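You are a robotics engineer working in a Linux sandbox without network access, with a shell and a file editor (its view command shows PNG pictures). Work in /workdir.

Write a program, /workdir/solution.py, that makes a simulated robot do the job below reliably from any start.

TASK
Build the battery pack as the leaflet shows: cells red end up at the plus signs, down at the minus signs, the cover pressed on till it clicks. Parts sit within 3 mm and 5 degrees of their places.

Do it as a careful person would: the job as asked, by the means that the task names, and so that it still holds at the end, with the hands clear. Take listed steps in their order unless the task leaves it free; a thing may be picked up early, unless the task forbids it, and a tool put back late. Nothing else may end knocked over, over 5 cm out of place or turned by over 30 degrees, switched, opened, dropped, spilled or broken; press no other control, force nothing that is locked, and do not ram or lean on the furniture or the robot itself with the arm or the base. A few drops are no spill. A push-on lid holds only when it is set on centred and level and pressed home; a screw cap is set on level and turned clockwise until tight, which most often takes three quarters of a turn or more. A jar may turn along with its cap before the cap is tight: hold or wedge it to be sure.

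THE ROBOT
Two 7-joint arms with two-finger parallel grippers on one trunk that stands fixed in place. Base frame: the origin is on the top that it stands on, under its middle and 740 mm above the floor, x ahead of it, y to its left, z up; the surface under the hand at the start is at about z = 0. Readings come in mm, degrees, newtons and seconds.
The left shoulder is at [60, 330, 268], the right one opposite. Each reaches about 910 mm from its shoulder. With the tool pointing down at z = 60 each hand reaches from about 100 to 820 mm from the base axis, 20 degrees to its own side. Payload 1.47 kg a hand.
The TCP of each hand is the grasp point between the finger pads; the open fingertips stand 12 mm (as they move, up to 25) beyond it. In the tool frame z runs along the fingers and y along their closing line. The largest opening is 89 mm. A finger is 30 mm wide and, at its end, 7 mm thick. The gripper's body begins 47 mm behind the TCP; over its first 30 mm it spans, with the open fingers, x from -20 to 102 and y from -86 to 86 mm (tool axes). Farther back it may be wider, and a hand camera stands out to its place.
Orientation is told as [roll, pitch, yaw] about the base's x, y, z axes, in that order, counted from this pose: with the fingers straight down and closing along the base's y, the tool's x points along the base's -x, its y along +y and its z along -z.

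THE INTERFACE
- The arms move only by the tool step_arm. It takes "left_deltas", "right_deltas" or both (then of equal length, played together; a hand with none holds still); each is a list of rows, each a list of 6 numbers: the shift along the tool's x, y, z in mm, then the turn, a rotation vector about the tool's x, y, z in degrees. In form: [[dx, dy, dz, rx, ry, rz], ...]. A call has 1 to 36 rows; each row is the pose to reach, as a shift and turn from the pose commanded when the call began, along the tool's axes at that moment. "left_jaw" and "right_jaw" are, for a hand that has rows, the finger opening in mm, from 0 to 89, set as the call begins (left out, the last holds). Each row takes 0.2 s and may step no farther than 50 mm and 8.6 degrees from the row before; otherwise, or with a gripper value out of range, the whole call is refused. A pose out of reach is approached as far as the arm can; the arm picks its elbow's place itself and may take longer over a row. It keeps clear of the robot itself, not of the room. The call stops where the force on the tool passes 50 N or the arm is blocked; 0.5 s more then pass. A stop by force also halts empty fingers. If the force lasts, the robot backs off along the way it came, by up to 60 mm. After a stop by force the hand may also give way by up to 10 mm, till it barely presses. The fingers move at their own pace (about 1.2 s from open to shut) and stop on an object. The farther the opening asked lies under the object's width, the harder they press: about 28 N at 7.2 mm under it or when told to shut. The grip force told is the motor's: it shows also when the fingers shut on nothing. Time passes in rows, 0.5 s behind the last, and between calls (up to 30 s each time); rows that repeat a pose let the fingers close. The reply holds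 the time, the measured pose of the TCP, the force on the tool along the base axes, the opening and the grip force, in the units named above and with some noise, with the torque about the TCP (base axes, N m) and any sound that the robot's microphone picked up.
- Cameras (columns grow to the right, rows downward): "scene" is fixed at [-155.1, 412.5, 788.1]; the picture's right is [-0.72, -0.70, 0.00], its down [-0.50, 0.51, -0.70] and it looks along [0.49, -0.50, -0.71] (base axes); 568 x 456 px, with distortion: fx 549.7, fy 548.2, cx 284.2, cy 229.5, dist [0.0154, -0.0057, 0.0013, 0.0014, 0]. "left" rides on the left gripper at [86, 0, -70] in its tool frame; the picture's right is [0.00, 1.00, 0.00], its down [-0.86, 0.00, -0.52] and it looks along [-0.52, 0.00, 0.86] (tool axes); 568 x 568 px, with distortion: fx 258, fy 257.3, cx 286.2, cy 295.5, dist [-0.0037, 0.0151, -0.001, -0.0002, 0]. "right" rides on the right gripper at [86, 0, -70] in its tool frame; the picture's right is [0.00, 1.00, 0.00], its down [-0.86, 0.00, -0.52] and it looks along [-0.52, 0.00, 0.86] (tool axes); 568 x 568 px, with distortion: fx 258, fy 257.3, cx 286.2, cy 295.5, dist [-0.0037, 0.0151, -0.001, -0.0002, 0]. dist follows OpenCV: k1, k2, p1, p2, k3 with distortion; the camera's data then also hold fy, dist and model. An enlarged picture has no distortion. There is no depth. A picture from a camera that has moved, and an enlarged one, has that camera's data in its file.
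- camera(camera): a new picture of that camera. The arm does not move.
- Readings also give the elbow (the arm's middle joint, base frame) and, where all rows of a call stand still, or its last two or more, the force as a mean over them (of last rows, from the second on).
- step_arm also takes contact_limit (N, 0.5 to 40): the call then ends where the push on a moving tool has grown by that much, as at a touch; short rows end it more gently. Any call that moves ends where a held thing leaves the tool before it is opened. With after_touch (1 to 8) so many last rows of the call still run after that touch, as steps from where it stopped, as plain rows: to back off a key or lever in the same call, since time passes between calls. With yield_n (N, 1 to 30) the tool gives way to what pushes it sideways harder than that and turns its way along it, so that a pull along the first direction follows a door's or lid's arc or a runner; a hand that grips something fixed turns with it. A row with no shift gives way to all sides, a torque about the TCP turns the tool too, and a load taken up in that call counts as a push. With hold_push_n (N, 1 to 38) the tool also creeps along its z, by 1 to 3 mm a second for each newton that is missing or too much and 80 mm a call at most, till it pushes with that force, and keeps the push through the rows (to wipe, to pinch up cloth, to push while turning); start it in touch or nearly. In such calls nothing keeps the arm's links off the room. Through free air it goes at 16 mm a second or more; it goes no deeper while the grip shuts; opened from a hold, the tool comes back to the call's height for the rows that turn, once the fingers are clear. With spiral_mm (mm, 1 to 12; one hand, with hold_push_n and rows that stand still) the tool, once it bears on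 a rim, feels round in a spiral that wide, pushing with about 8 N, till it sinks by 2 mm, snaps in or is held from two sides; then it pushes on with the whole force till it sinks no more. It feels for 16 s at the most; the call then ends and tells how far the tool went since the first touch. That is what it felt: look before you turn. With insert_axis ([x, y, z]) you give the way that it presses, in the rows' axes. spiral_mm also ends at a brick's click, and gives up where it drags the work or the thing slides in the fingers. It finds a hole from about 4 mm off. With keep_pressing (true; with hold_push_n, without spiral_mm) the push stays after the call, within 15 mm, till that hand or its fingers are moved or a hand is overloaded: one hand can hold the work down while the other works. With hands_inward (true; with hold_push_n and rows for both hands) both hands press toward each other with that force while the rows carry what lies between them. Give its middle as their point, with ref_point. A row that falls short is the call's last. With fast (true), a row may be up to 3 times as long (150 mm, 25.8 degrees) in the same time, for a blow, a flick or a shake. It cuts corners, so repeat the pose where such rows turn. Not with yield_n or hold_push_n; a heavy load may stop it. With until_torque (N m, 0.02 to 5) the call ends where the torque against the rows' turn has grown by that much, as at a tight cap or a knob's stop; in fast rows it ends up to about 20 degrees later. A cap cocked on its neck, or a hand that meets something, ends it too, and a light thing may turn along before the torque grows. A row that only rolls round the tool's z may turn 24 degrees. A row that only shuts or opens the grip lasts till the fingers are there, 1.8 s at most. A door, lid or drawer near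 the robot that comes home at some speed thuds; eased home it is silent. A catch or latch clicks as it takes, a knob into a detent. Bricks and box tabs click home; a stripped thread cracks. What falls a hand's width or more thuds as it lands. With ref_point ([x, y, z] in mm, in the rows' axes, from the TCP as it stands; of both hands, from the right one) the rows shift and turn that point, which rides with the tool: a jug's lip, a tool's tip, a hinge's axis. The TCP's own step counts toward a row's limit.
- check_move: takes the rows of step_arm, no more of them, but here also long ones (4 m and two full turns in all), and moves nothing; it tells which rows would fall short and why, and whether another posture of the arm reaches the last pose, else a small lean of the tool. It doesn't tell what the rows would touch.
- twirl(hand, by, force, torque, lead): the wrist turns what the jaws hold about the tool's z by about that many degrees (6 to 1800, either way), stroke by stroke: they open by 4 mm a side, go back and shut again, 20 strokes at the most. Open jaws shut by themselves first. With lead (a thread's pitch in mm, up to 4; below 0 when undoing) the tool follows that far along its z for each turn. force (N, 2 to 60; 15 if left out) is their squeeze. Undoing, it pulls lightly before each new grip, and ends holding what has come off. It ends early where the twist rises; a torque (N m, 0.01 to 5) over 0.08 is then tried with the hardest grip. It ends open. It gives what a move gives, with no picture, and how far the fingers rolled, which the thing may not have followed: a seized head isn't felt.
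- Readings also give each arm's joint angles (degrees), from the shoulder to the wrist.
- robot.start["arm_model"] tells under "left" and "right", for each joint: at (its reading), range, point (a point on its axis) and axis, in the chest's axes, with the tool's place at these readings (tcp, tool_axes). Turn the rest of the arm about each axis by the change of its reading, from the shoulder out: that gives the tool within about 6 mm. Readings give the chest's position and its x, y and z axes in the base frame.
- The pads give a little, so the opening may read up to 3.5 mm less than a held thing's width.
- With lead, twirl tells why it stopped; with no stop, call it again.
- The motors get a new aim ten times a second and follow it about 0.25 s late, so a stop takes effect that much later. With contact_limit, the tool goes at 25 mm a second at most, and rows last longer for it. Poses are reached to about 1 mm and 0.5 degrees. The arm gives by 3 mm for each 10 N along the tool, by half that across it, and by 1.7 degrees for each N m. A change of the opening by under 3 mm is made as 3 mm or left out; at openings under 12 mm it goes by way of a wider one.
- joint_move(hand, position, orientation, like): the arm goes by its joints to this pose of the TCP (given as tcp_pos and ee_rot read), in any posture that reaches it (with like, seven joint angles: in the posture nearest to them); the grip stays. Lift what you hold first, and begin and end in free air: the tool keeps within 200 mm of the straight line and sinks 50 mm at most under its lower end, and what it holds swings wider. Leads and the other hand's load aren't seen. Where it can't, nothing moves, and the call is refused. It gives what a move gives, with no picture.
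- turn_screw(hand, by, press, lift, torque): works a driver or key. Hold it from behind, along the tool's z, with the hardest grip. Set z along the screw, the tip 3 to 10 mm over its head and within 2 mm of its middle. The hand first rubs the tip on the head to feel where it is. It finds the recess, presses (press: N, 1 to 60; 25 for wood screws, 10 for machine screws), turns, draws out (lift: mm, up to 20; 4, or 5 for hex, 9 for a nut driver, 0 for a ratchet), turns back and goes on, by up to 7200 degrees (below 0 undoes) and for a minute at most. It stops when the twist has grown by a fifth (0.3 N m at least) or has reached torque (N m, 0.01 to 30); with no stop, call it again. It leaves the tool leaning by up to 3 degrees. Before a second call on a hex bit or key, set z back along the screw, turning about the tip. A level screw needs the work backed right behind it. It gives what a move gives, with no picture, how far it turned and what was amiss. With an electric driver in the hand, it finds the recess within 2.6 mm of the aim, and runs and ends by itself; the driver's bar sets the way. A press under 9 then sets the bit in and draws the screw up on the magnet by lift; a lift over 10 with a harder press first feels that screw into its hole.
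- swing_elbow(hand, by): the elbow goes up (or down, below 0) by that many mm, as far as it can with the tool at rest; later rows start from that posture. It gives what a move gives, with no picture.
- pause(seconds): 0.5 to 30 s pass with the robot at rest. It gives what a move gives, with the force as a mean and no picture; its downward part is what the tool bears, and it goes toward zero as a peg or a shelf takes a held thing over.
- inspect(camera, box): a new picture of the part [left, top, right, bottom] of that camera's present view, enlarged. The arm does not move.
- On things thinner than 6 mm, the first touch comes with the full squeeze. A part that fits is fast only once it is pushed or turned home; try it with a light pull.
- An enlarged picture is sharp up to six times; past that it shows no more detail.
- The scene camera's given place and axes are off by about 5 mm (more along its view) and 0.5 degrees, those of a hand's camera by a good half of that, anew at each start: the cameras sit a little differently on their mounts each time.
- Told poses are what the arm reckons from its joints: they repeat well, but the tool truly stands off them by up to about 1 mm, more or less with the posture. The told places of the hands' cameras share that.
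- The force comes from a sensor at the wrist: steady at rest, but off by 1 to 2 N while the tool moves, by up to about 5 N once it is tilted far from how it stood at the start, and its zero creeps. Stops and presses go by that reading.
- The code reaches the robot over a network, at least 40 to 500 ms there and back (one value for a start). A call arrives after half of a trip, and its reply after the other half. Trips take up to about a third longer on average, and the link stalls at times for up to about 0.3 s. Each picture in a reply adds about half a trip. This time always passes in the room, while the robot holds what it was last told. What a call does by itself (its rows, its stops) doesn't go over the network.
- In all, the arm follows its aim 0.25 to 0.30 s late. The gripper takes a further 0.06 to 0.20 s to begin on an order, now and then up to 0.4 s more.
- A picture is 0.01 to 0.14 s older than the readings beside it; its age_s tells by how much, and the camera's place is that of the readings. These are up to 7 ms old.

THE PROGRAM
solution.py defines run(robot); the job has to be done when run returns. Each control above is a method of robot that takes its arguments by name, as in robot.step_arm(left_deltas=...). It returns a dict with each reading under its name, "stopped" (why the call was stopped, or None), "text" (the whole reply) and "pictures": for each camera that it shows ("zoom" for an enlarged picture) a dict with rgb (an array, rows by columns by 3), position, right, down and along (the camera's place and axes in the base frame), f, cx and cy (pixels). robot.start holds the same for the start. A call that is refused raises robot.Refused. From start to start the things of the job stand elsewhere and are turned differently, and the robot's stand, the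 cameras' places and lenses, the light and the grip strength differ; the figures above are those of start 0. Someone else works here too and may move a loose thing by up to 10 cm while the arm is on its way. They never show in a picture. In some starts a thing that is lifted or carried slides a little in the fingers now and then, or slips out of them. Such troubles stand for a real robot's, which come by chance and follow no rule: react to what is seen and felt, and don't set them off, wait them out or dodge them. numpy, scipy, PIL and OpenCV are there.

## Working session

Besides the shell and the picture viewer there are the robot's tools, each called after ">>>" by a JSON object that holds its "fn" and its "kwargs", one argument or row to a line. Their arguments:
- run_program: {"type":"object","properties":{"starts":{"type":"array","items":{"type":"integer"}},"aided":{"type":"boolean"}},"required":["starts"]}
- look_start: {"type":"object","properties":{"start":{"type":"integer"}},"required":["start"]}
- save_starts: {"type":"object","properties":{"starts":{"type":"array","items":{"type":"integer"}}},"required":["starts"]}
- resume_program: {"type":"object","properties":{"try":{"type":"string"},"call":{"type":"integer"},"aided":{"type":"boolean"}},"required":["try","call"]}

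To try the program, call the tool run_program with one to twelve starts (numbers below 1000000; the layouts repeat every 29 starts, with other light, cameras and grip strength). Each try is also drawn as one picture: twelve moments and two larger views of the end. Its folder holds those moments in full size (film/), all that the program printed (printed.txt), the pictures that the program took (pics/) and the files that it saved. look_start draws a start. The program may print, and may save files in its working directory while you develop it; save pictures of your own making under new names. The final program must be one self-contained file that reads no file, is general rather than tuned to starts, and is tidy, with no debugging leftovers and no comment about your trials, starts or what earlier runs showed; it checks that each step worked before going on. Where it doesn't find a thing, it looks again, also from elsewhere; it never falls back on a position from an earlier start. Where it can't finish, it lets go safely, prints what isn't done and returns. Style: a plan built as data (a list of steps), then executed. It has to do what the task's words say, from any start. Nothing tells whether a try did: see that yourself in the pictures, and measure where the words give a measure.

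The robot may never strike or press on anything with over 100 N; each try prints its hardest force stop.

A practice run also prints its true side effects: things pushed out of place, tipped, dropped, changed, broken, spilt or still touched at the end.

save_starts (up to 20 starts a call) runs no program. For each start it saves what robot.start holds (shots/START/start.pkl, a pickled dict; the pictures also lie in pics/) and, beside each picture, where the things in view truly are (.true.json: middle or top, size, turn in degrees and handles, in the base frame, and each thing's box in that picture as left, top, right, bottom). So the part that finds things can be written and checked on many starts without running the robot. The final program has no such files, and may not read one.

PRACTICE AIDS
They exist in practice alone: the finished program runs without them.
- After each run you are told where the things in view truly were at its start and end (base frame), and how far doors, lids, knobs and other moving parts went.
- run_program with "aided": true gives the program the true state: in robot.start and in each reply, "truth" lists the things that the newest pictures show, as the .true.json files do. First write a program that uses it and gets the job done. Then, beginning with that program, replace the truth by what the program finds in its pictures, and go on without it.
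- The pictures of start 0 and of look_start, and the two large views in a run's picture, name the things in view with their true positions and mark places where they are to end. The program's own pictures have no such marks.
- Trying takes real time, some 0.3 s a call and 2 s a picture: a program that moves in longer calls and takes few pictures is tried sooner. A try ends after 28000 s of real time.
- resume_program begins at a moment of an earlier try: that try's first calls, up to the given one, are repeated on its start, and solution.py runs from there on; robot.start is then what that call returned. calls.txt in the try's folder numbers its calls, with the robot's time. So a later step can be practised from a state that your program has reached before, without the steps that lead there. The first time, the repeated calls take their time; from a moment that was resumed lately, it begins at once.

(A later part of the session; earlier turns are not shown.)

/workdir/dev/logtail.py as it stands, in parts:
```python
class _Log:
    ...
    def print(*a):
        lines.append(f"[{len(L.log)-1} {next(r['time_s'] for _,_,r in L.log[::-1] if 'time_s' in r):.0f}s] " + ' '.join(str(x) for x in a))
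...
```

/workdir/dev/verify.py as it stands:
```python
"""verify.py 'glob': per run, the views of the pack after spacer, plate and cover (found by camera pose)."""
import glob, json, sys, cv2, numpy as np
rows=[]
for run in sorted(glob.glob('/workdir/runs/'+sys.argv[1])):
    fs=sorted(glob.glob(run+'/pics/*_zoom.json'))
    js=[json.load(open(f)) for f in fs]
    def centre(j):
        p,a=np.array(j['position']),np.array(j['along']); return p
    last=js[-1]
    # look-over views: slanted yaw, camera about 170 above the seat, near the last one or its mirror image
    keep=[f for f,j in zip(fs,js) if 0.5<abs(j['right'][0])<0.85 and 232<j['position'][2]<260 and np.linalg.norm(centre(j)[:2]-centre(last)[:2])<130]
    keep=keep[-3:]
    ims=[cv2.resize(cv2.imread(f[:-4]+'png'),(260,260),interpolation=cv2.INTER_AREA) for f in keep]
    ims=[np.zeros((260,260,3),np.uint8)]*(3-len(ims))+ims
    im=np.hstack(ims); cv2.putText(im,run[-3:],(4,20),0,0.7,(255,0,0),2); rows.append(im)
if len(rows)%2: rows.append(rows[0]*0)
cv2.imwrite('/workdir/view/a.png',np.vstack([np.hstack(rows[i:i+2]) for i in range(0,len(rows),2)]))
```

View /workdir/view/a.png

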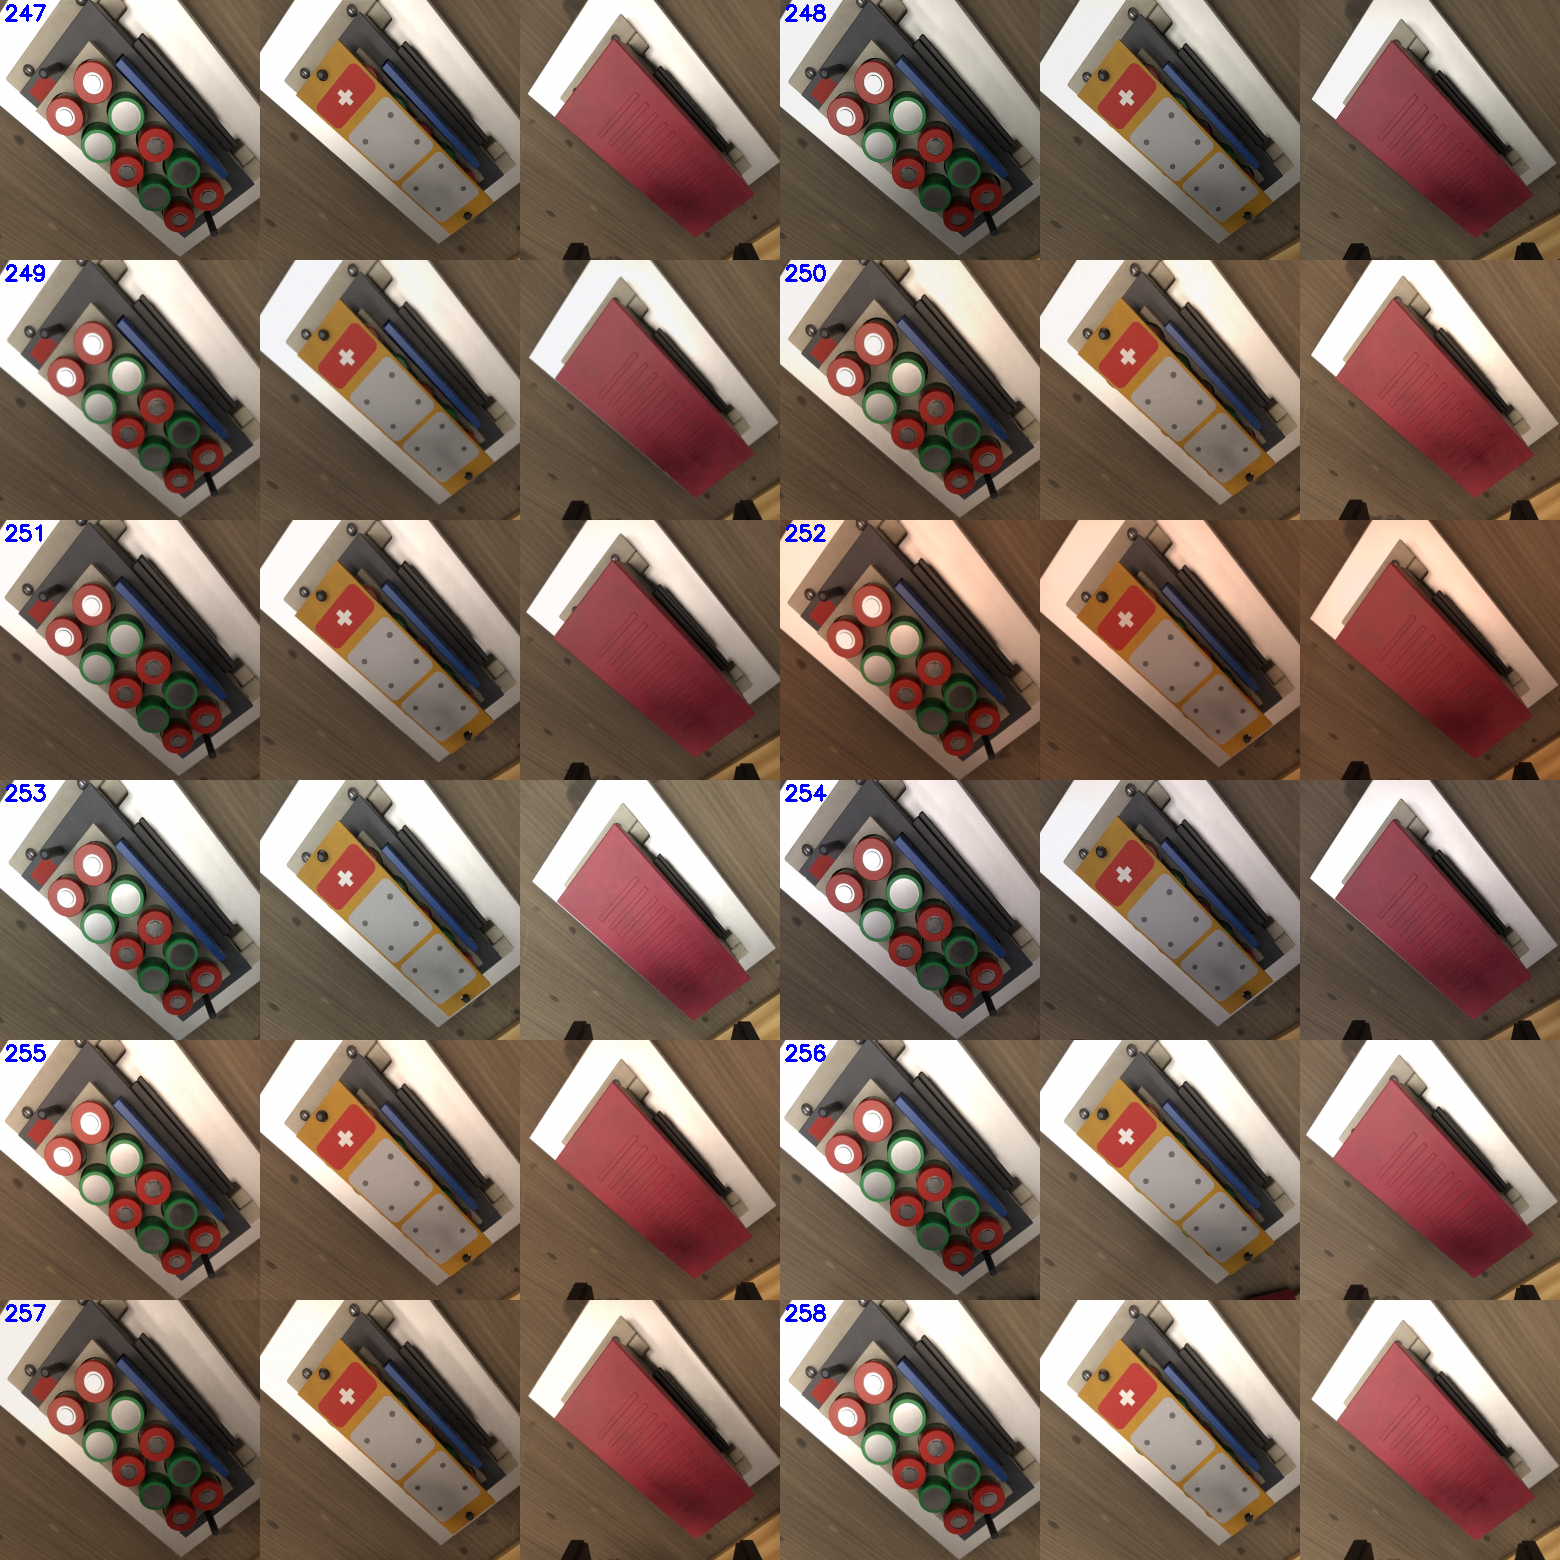

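View /workdir/view/b.png

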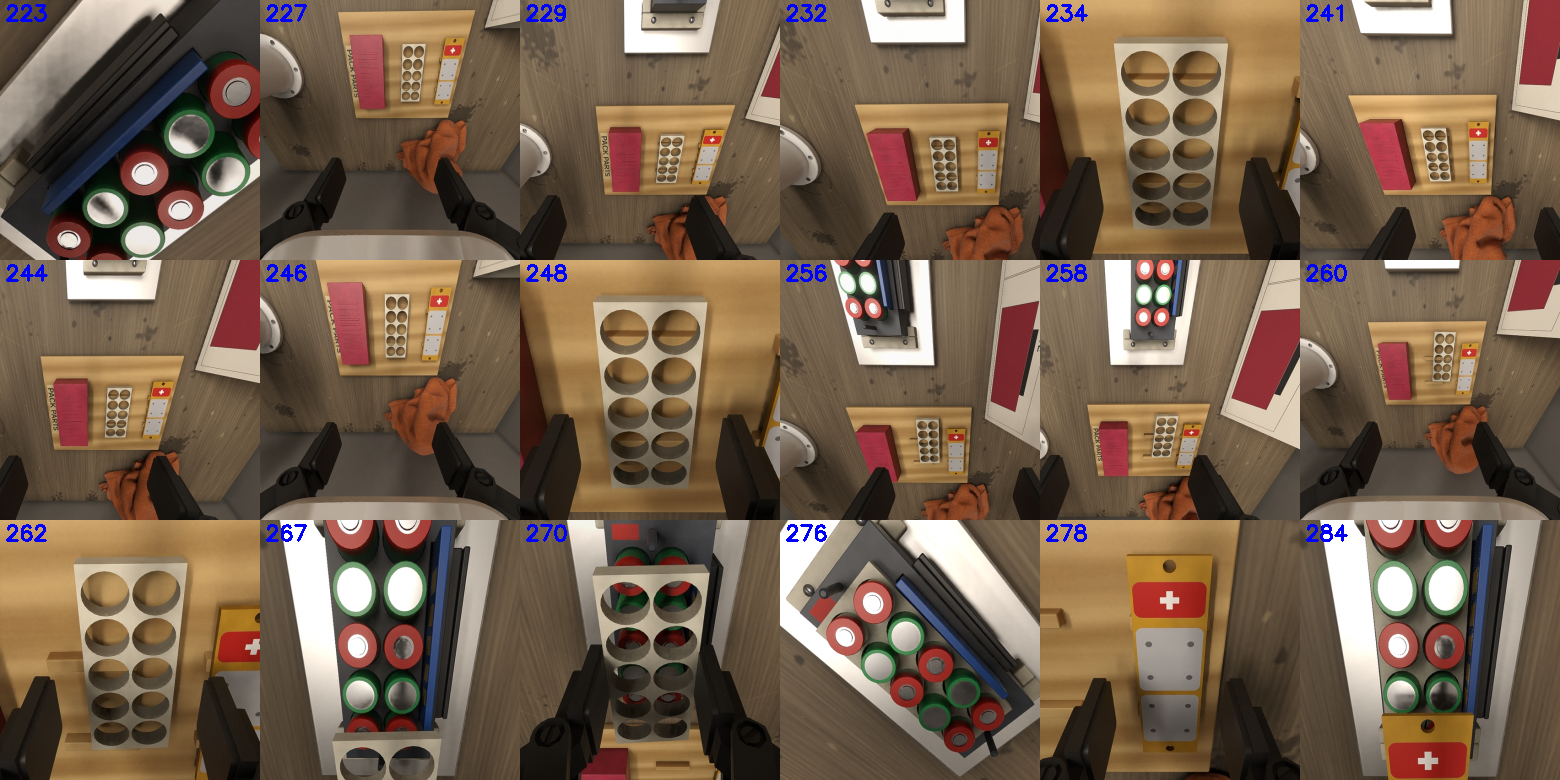

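>>> {"fn": "run_program", "kwargs": {
  "starts": [259,260,261,262,263,264]
}}

```text
start 259: the program ran to its end; ended at 440 s after 242 calls; force stops 0; side effects: none; picture: runs/025_start259/film.png
truly, at the start (base frame, mm): green cell middle [240.0, 288.0, 42.0], turned -94.0 degrees; green cell middle [266.0, 240.0, 44.0], turned -99.0 degrees; green cell middle [258.0, 190.0, 44.0], turned -99.0 degrees; green cell middle [327.0, 306.0, 44.0], turned -99.0 degrees; green cell middle [319.0, 257.0, 44.0], turned -99.0 degrees; green cell middle [311.0, 207.0, 44.0], turned -99.0 degrees; green cell middle [304.0, 158.0, 44.0], turned -99.0 degrees; green cell middle [373.0, 274.0, 44.0], turned -99.0 degrees; green cell middle [365.0, 224.0, 44.0], turned -99.0 degrees; green cell middle [357.0, 175.0, 44.0], turned -99.0 degrees; blue circuit board middle [437.0, 213.0, 37.0], turned -99.0 degrees; white cell spacer middle [366.0, -335.0, 22.0], turned -90.0 degrees; yellow contact plate middle [444.0, -335.0, 19.0], turned -90.0 degrees; red pack cover middle [266.0, -321.0, 26.0], turned -107.0 degrees; battery leaflet middle [607.0, -23.0, 133.0], turned -91.0 degrees; cell housing middle [349.0, -50.0, 53.0], turned -90.0 degrees
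truly, at the end (base frame, mm): green cell middle [331.0, -91.0, 51.0], turned -91.0 degrees; green cell middle [330.0, -29.0, 51.0], turned -103.0 degrees; green cell middle [352.0, -7.0, 51.0], turned -103.0 degrees; green cell middle [351.0, -29.0, 51.0], turned -103.0 degrees; green cell middle [351.0, -50.0, 51.0], turned -100.0 degrees; green cell middle [351.0, -71.0, 51.0], turned -104.0 degrees; green cell middle [331.0, -49.0, 51.0], turned -102.0 degrees; green cell middle [331.0, -7.0, 51.0], turned -103.0 degrees; green cell middle [331.0, -71.0, 51.0], turned -104.0 degrees; green cell middle [352.0, -92.0, 51.0], turned -105.0 degrees; blue circuit board middle [366.0, -49.0, 55.0], turned -90.0 degrees; red pack cover middle [345.0, -50.0, 79.0], turned -90.0 degrees; cell board middle [345.0, 227.0, 15.0], turned -99.0 degrees; pack parts board middle [350.0, -335.0, 9.0], turned -90.0 degrees; orange t-shirt middle [455.0, -564.0, 35.0], its own corners (two of the hem, then the upper outer ends) [[460.0, -483.0, 2.0], [478.0, -559.0, 1.0], [357.0, -580.0, 1.0], [528.0, -503.0, 3.0]], the middle of its top edge [402.0, -656.0, 2.0], 17% lying open; cell housing middle [349.0, -50.0, 53.0], turned -90.0 degrees
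Done: housing found.
Done: arms ready.
Done: housing measured by the right hand.
Done: housing measured by the left hand.
Done: cell, red end up, in bore 1.
Done: cell, red end up, in bore 2.
Done: cell, red end up, in bore 5.
Done: cell, red end up, in bore 6.
Done: cell, red end up, in bore 9.
Done: cell, red end up, in bore 10.
Done: cell, red end down, in bore 3.
Done: cell, red end down, in bore 4.
Done: cell, red end down, in bore 7.
Done: cell, red end down, in bore 8.
Done: circuit board in its slot.
Done: spacer over the cells.
Done: contact plate on the pins.
Done: cover pressed on.

start 260: the program ran to its end; ended at 542 s after 260 calls; force stops 0; side effects: none; picture: runs/025_start260/film.png
truly, at the start (base frame, mm): green cell middle [168.0, 189.0, 9.0], turned 87.0 degrees; green cell middle [249.0, 138.0, 44.0], turned -92.0 degrees; green cell middle [247.0, 88.0, 44.0], turned -92.0 degrees; green cell middle [301.0, 211.0, 44.0], turned -92.0 degrees; green cell middle [299.0, 161.0, 44.0], turned -92.0 degrees; green cell middle [298.0, 111.0, 44.0], turned -92.0 degrees; green cell middle [297.0, 61.0, 44.0], turned -92.0 degrees; green cell middle [350.0, 185.0, 44.0], turned -92.0 degrees; green cell middle [349.0, 135.0, 44.0], turned -92.0 degrees; green cell middle [347.0, 85.0, 44.0], turned -92.0 degrees; blue circuit board middle [422.0, 133.0, 37.0], turned -92.0 degrees; white cell spacer middle [343.0, -436.0, 22.0], turned -93.0 degrees; yellow contact plate middle [421.0, -440.0, 19.0], turned -93.0 degrees; red pack cover middle [255.0, -432.0, 26.0], turned -93.0 degrees; cell housing middle [349.0, -150.0, 53.0], turned -90.0 degrees; pack jig middle [345.0, -150.0, 16.0], turned -90.0 degrees
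truly, at the end (base frame, mm): green cell middle [331.0, -191.0, 51.0], turned -145.0 degrees; green cell middle [331.0, -128.0, 51.0], turned -93.0 degrees; green cell middle [331.0, -107.0, 51.0], turned -93.0 degrees; green cell middle [331.0, -170.0, 51.0], turned -94.0 degrees; green cell middle [352.0, -149.0, 51.0], turned -98.0 degrees; green cell middle [352.0, -128.0, 51.0], turned -93.0 degrees; green cell middle [352.0, -191.0, 51.0], turned -93.0 degrees; green cell middle [352.0, -107.0, 51.0], turned -92.0 degrees; green cell middle [352.0, -171.0, 51.0], turned -93.0 degrees; green cell middle [331.0, -150.0, 51.0], turned -92.0 degrees; blue circuit board middle [367.0, -150.0, 55.0], turned -90.0 degrees; red pack cover middle [346.0, -149.0, 79.0], turned -90.0 degrees; cell board middle [329.0, 135.0, 15.0], turned -92.0 degrees; pack parts board middle [327.0, -436.0, 9.0], turned -93.0 degrees; orange t-shirt middle [455.0, -664.0, 35.0], its own corners (two of the hem, then the upper outer ends) [[460.0, -583.0, 2.0], [478.0, -659.0, 1.0], [357.0, -680.0, 1.0], [528.0, -603.0, 3.0]], the middle of its top edge [403.0, -755.0, 2.0], 17% lying open; cell housing middle [350.0, -149.0, 53.0], turned -90.0 degrees
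Done: housing found.
Done: arms ready.
Done: housing measured by the right hand.
Done: housing measured by the left hand.
Done: cell, red end up, in bore 1.
Done: cell, red end up, in bore 2.
Done: cell, red end up, in bore 5.
Done: cell, red end up, in bore 6.
Done: cell, red end up, in bore 9.
Done: cell, red end up, in bore 10.
Done: cell, red end down, in bore 3.
Done: cell, red end down, in bore 4.
Done: cell, red end down, in bore 7.
Done: cell, red end down, in bore 8.
Done: circuit board in its slot.
Trying again: the spacer is not between the fingers.
Done: spacer over the cells.
Done: contact plate on the pins.
Done: cover pressed on.

start 261: the program ran to its end; ended at 468 s after 249 calls; force stops 0; side effects: none; picture: runs/025_start261/film.png
truly, at the start (base frame, mm): green cell middle [228.0, 193.0, 42.0], turned -143.0 degrees; green cell middle [272.0, 144.0, 44.0], turned -90.0 degrees; green cell middle [272.0, 94.0, 44.0], turned -90.0 degrees; green cell middle [321.0, 219.0, 44.0], turned -90.0 degrees; green cell middle [321.0, 169.0, 44.0], turned -90.0 degrees; green cell middle [322.0, 119.0, 44.0], turned -90.0 degrees; green cell middle [322.0, 69.0, 44.0], turned -90.0 degrees; green cell middle [371.0, 194.0, 44.0], turned -90.0 degrees; green cell middle [372.0, 144.0, 44.0], turned -90.0 degrees; green cell middle [372.0, 94.0, 44.0], turned -90.0 degrees; blue circuit board middle [445.0, 145.0, 37.0], turned -90.0 degrees; white cell spacer middle [327.0, -467.0, 22.0], turned -91.0 degrees; yellow contact plate middle [405.0, -469.0, 19.0], turned -91.0 degrees; red pack cover middle [232.0, -411.0, 26.0], turned -120.0 degrees; cell housing middle [349.0, -150.0, 53.0], turned -90.0 degrees; battery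 leaflet middle [604.0, -138.0, 133.0], turned -88.0 degrees
truly, at the end (base frame, mm): green cell middle [330.0, -149.0, 51.0], turned -147.0 degrees; green cell middle [351.0, -171.0, 51.0], turned -89.0 degrees; green cell middle [351.0, -150.0, 51.0], turned -90.0 degrees; green cell middle [330.0, -171.0, 51.0], turned -89.0 degrees; green cell middle [351.0, -107.0, 51.0], turned -89.0 degrees; green cell middle [351.0, -129.0, 51.0], turned -80.0 degrees; green cell middle [330.0, -108.0, 51.0], turned -89.0 degrees; green cell middle [351.0, -192.0, 51.0], turned -90.0 degrees; green cell middle [330.0, -129.0, 51.0], turned -90.0 degrees; green cell middle [330.0, -191.0, 51.0], turned -90.0 degrees; blue circuit board middle [366.0, -149.0, 55.0], turned -90.0 degrees; red pack cover middle [345.0, -150.0, 79.0], turned -89.0 degrees; cell board middle [351.0, 144.0, 15.0], turned -90.0 degrees; pack parts board middle [311.0, -467.0, 9.0], turned -91.0 degrees; orange t-shirt middle [455.0, -664.0, 35.0], its own corners (two of the hem, then the upper outer ends) [[460.0, -583.0, 2.0], [478.0, -659.0, 1.0], [357.0, -680.0, 1.0], [528.0, -603.0, 3.0]], the middle of its top edge [403.0, -755.0, 2.0], 17% lying open; cell housing middle [349.0, -150.0, 53.0], turned -90.0 degrees
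Done: housing found.
Done: arms ready.
Done: housing measured by the right hand.
Done: housing measured by the left hand.
Done: cell, red end up, in bore 1.
Done: cell, red end up, in bore 2.
Done: cell, red end up, in bore 5.
Done: cell, red end up, in bore 6.
Done: cell, red end up, in bore 9.
Done: cell, red end up, in bore 10.
Done: cell, red end down, in bore 3.
Done: cell, red end down, in bore 4.
Done: cell, red end down, in bore 7.
Done: cell, red end down, in bore 8.
Done: circuit board in its slot.
Done: spacer over the cells.
Done: contact plate on the pins.
Done: cover pressed on.

start 262: the program ran to its end; ended at 416 s after 238 calls; force stops 0; side effects: none; picture: runs/025_start262/film.png
truly, at the start (base frame, mm): green cell middle [261.0, 292.0, 44.0], turned -90.0 degrees; green cell middle [260.0, 242.0, 44.0], turned -90.0 degrees; green cell middle [260.0, 192.0, 44.0], turned -90.0 degrees; green cell middle [311.0, 317.0, 44.0], turned -90.0 degrees; green cell middle [310.0, 267.0, 44.0], turned -90.0 degrees; green cell middle [310.0, 217.0, 44.0], turned -90.0 degrees; green cell middle [310.0, 167.0, 44.0], turned -90.0 degrees; green cell middle [361.0, 291.0, 44.0], turned -90.0 degrees; green cell middle [360.0, 241.0, 44.0], turned -90.0 degrees; green cell middle [436.0, 173.0, 42.0], turned -38.0 degrees; blue circuit board middle [433.0, 241.0, 37.0], turned -90.0 degrees; white cell spacer middle [319.0, -341.0, 22.0], turned -96.0 degrees; yellow contact plate middle [397.0, -349.0, 19.0], turned -96.0 degrees; red pack cover middle [250.0, -277.0, 26.0], turned 76.0 degrees; cell housing middle [349.0, -50.0, 53.0], turned -90.0 degrees; battery leaflet middle [571.0, -99.0, 133.0], turned -85.0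 degrees
truly, at the end (base frame, mm): green cell middle [331.0, -91.0, 51.0], turned -90.0 degrees; green cell middle [331.0, -29.0, 51.0], turned -90.0 degrees; green cell middle [331.0, -7.0, 51.0], turned -90.0 degrees; green cell middle [352.0, -28.0, 51.0], turned -90.0 degrees; green cell middle [352.0, -50.0, 51.0], turned -90.0 degrees; green cell middle [331.0, -70.0, 51.0], turned -90.0 degrees; green cell middle [352.0, -92.0, 51.0], turned -90.0 degrees; green cell middle [352.0, -8.0, 51.0], turned -90.0 degrees; green cell middle [352.0, -71.0, 51.0], turned -89.0 degrees; green cell middle [331.0, -49.0, 51.0], turned -32.0 degrees; blue circuit board middle [367.0, -49.0, 55.0], turned -90.0 degrees; red pack cover middle [345.0, -49.0, 79.0], turned 90.0 degrees; cell board middle [340.0, 241.0, 15.0], turned -90.0 degrees; pack parts board middle [303.0, -339.0, 9.0], turned -96.0 degrees; orange t-shirt middle [455.0, -564.0, 35.0], its own corners (two of the hem, then the upper outer ends) [[460.0, -483.0, 2.0], [478.0, -559.0, 1.0], [357.0, -580.0, 1.0], [528.0, -503.0, 3.0]], the middle of its top edge [403.0, -655.0, 2.0], 17% lying open; battery leaflet middle [571.0, -99.0, 133.0], turned -85.0 degrees
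Done: housing found.
Done: arms ready.
Done: housing measured by the right hand.
Done: housing measured by the left hand.
Done: cell, red end up, in bore 1.
Done: cell, red end up, in bore 2.
Done: cell, red end up, in bore 5.
Done: cell, red end up, in bore 6.
Done: cell, red end up, in bore 9.
Done: cell, red end up, in bore 10.
Done: cell, red end down, in bore 3.
Done: cell, red end down, in bore 4.
Done: cell, red end down, in bore 7.
Done: cell, red end down, in bore 8.
Done: circuit board in its slot.
Done: spacer over the cells.
Done: contact plate on the pins.
Done: cover pressed on.

start 263: the program ran to its end; ended at 395 s after 233 calls; force stops 0; side effects: none; picture: runs/025_start263/film.png
truly, at the start (base frame, mm): green cell middle [219.0, 141.0, 44.0], turned -86.0 degrees; green cell middle [222.0, 91.0, 44.0], turned -86.0 degrees; green cell middle [225.0, 41.0, 44.0], turned -86.0 degrees; green cell middle [267.0, 169.0, 44.0], turned -86.0 degrees; green cell middle [270.0, 119.0, 44.0], turned -86.0 degrees; green cell middle [273.0, 70.0, 44.0], turned -86.0 degrees; green cell middle [276.0, 20.0, 44.0], turned -86.0 degrees; green cell middle [319.0, 148.0, 44.0], turned -86.0 degrees; green cell middle [322.0, 98.0, 44.0], turned -86.0 degrees; green cell middle [394.0, 20.0, 42.0], turned 75.0 degrees; blue circuit board middle [395.0, 102.0, 37.0], turned -86.0 degrees; white cell spacer middle [296.0, -480.0, 22.0], turned -88.0 degrees; yellow contact plate middle [374.0, -477.0, 19.0], turned -88.0 degrees; red pack cover middle [168.0, -465.0, 26.0], turned 68.0 degrees; battery leaflet middle [554.0, -218.0, 133.0], turned -91.0 degrees; cell housing middle [299.0, -200.0, 53.0], turned -90.0 degrees
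truly, at the end (base frame, mm): green cell middle [281.0, -242.0, 51.0], turned -83.0 degrees; green cell middle [281.0, -221.0, 51.0], turned -84.0 degrees; green cell middle [301.0, -200.0, 51.0], turned -86.0 degrees; green cell middle [281.0, -179.0, 51.0], turned -83.0 degrees; green cell middle [302.0, -157.0, 51.0], turned -86.0 degrees; green cell middle [301.0, -179.0, 51.0], turned -84.0 degrees; green cell middle [281.0, -200.0, 51.0], turned -84.0 degrees; green cell middle [281.0, -157.0, 51.0], turned -84.0 degrees; green cell middle [301.0, -221.0, 51.0], turned -82.0 degrees; green cell middle [302.0, -241.0, 51.0], turned 81.0 degrees; blue circuit board middle [316.0, -200.0, 55.0], turned -90.0 degrees; red pack cover middle [295.0, -200.0, 79.0], turned 90.0 degrees; cell board middle [302.0, 96.0, 15.0], turned -86.0 degrees; pack parts board middle [280.0, -481.0, 9.0], turned -88.0 degrees; orange t-shirt middle [405.0, -714.0, 35.0], its own corners (two of the hem, then the upper outer ends) [[410.0, -633.0, 2.0], [428.0, -709.0, 1.0], [307.0, -730.0, 1.0], [478.0, -653.0, 3.0]], the middle of its top edge [353.0, -806.0, 2.0], 17% lying open; cell housing middle [299.0, -200.0, 53.0], turned -90.0 degrees
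Done: housing found.
Done: arms ready.
Done: housing measured by the right hand.
Done: housing measured by the left hand.
Done: cell, red end up, in bore 1.
Done: cell, red end up, in bore 2.
Done: cell, red end up, in bore 5.
Done: cell, red end up, in bore 6.
Done: cell, red end up, in bore 9.
Done: cell, red end up, in bore 10.
Done: cell, red end down, in bore 3.
Done: cell, red end down, in bore 4.
Done: cell, red end down, in bore 7.
Done: cell, red end down, in bore 8.
Done: circuit board in its slot.
Done: spacer over the cells.
Done: contact plate on the pins.
Done: cover pressed on.

start 264: the program ran to its end; ended at 441 s after 252 calls; force stops 0; side effects: none; picture: runs/025_start264/film.png
truly, at the start (base frame, mm): green cell middle [214.0, 290.0, 33.0], turned 28.0 degrees; green cell middle [270.0, 235.0, 44.0], turned -90.0 degrees; green cell middle [206.0, 186.0, 33.0], turned -69.0 degrees; green cell middle [320.0, 310.0, 44.0], turned -90.0 degrees; green cell middle [320.0, 260.0, 44.0], turned -90.0 degrees; green cell middle [320.0, 210.0, 44.0], turned -90.0 degrees; green cell middle [314.0, 87.0, 16.0], turned -1.0 degrees; green cell middle [401.0, 276.0, 42.0], turned 122.0 degrees; green cell middle [370.0, 235.0, 44.0], turned -90.0 degrees; green cell middle [415.0, 159.0, 42.0], turned 125.0 degrees; blue circuit board middle [443.0, 235.0, 37.0], turned -90.0 degrees; white cell spacer middle [352.0, -336.0, 22.0], turned -88.0 degrees; yellow contact plate middle [430.0, -333.0, 19.0], turned -88.0 degrees; red pack cover middle [246.0, -330.0, 26.0], turned 116.0 degrees; cell housing middle [349.0, -50.0, 53.0], turned -90.0 degrees; pack jig middle [345.0, -50.0, 16.0], turned -90.0 degrees
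truly, at the end (base frame, mm): green cell middle [352.0, -92.0, 51.0], turned -18.0 degrees; green cell middle [331.0, -71.0, 51.0], turned -90.0 degrees; green cell middle [331.0, -50.0, 51.0], turned -71.0 degrees; green cell middle [331.0, -29.0, 51.0], turned -90.0 degrees; green cell middle [352.0, -7.0, 51.0], turned -90.0 degrees; green cell middle [352.0, -29.0, 51.0], turned -90.0 degrees; green cell middle [331.0, -92.0, 51.0], turned 177.0 degrees; green cell middle [352.0, -50.0, 51.0], turned 123.0 degrees; green cell middle [352.0, -70.0, 51.0], turned -94.0 degrees; green cell middle [331.0, -8.0, 51.0], turned 120.0 degrees; blue circuit board middle [367.0, -49.0, 55.0], turned -90.0 degrees; red pack cover middle [345.0, -50.0, 79.0], turned 91.0 degrees; cell board middle [350.0, 235.0, 15.0], turned -90.0 degrees; pack parts board middle [336.0, -336.0, 9.0], turned -88.0 degrees; orange t-shirt middle [455.0, -564.0, 35.0], its own corners (two of the hem, then the upper outer ends) [[460.0, -483.0, 2.0], [478.0, -559.0, 1.0], [357.0, -580.0, 1.0], [528.0, -503.0, 3.0]], the middle of its top edge [403.0, -655.0, 2.0], 17% lying open; battery leaflet middle [599.0, -155.0, 133.0], turned -93.0 degrees
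Done: housing found.
Done: arms ready.
Done: housing measured by the right hand.
Done: housing measured by the left hand.
Done: cell, red end up, in bore 1.
Done: cell, red end up, in bore 2.
Done: cell, red end up, in bore 5.
Done: cell, red end up, in bore 6.
Done: cell, red end up, in bore 9.
Done: cell, red end up, in bore 10.
Done: cell, red end down, in bore 3.
Done: cell, red end down, in bore 4.
Done: cell, red end down, in bore 7.
Done: cell, red end down, in bore 8.
Done: circuit board in its slot.
Done: spacer over the cells.
Done: contact plate on the pins.
Done: cover pressed on.
```

```bash
cd /workdir && python3 dev/verify.py '025*' && python3 - <<'EOF'
import glob, cv2, numpy as np
fs = sorted(glob.glob('runs/025_start260/pics/*_zoom.png'))[-21:-9]
ims=[]
for f in fs:
    im=cv2.resize(cv2.imread(f),(260,260),interpolation=cv2.INTER_AREA); cv2.putText(im,f.split('/')[-1][:3],(5,20),0,0.7,(0,255,255),2); ims.append(im)
cv2.imwrite('view/b.png', np.vstack([cv2.imread('view/a.png')]+[np.hstack(ims[i:i+6]) for i in range(0,12,6)]))
# step_arm calls between the last two pictures: lower, press, let go, lift, travel
import collections
c=collections.Counter()
for r in sorted(glob.glob('runs/02[345]_*')):
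    k=[l.split()[-1] for l in open(r+'/calls.txt') if l[0].isdigit()]
    i=[n for n,x in enumerate(k) if x=='inspect']
    c[tuple(k[i[-2]+1:i[-1]])]+=1
for k,n in c.items(): print(n,len(k),set(k))
EOF
md5sum solution.py runs/02[345]_*/solution.py | cut -c1-32 | sort | uniq -c; grep -h -v '^Done' runs/02[345]_*/printed.txt | sort | uniq -c
```

```text
29 7 {'step_arm'}
1 9 {'joint_move', 'step_arm'}
     31 b337b483ee43b5c05eb14f69a5949948
      1 Trying again: the right elbow has no room for that move.
      3 Trying again: the spacer is not between the fingers.
```

View /workdir/view/b.png

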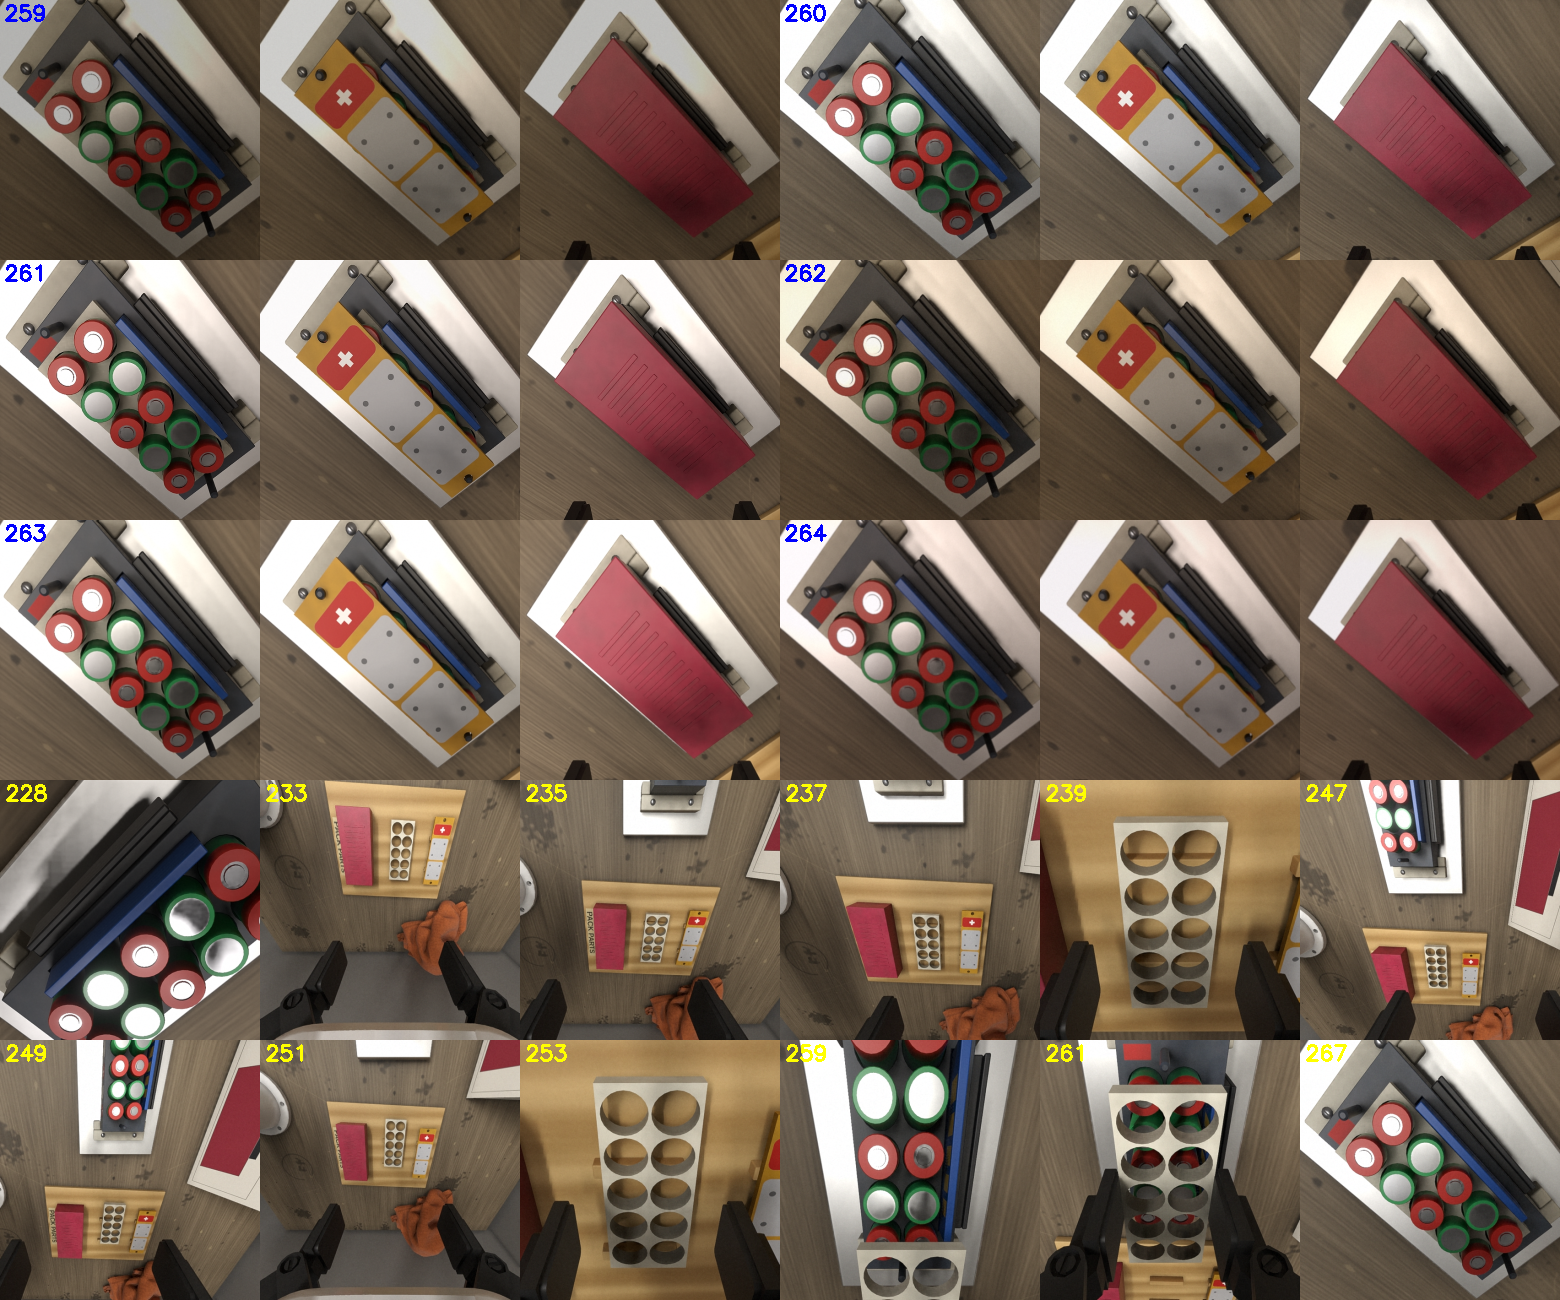

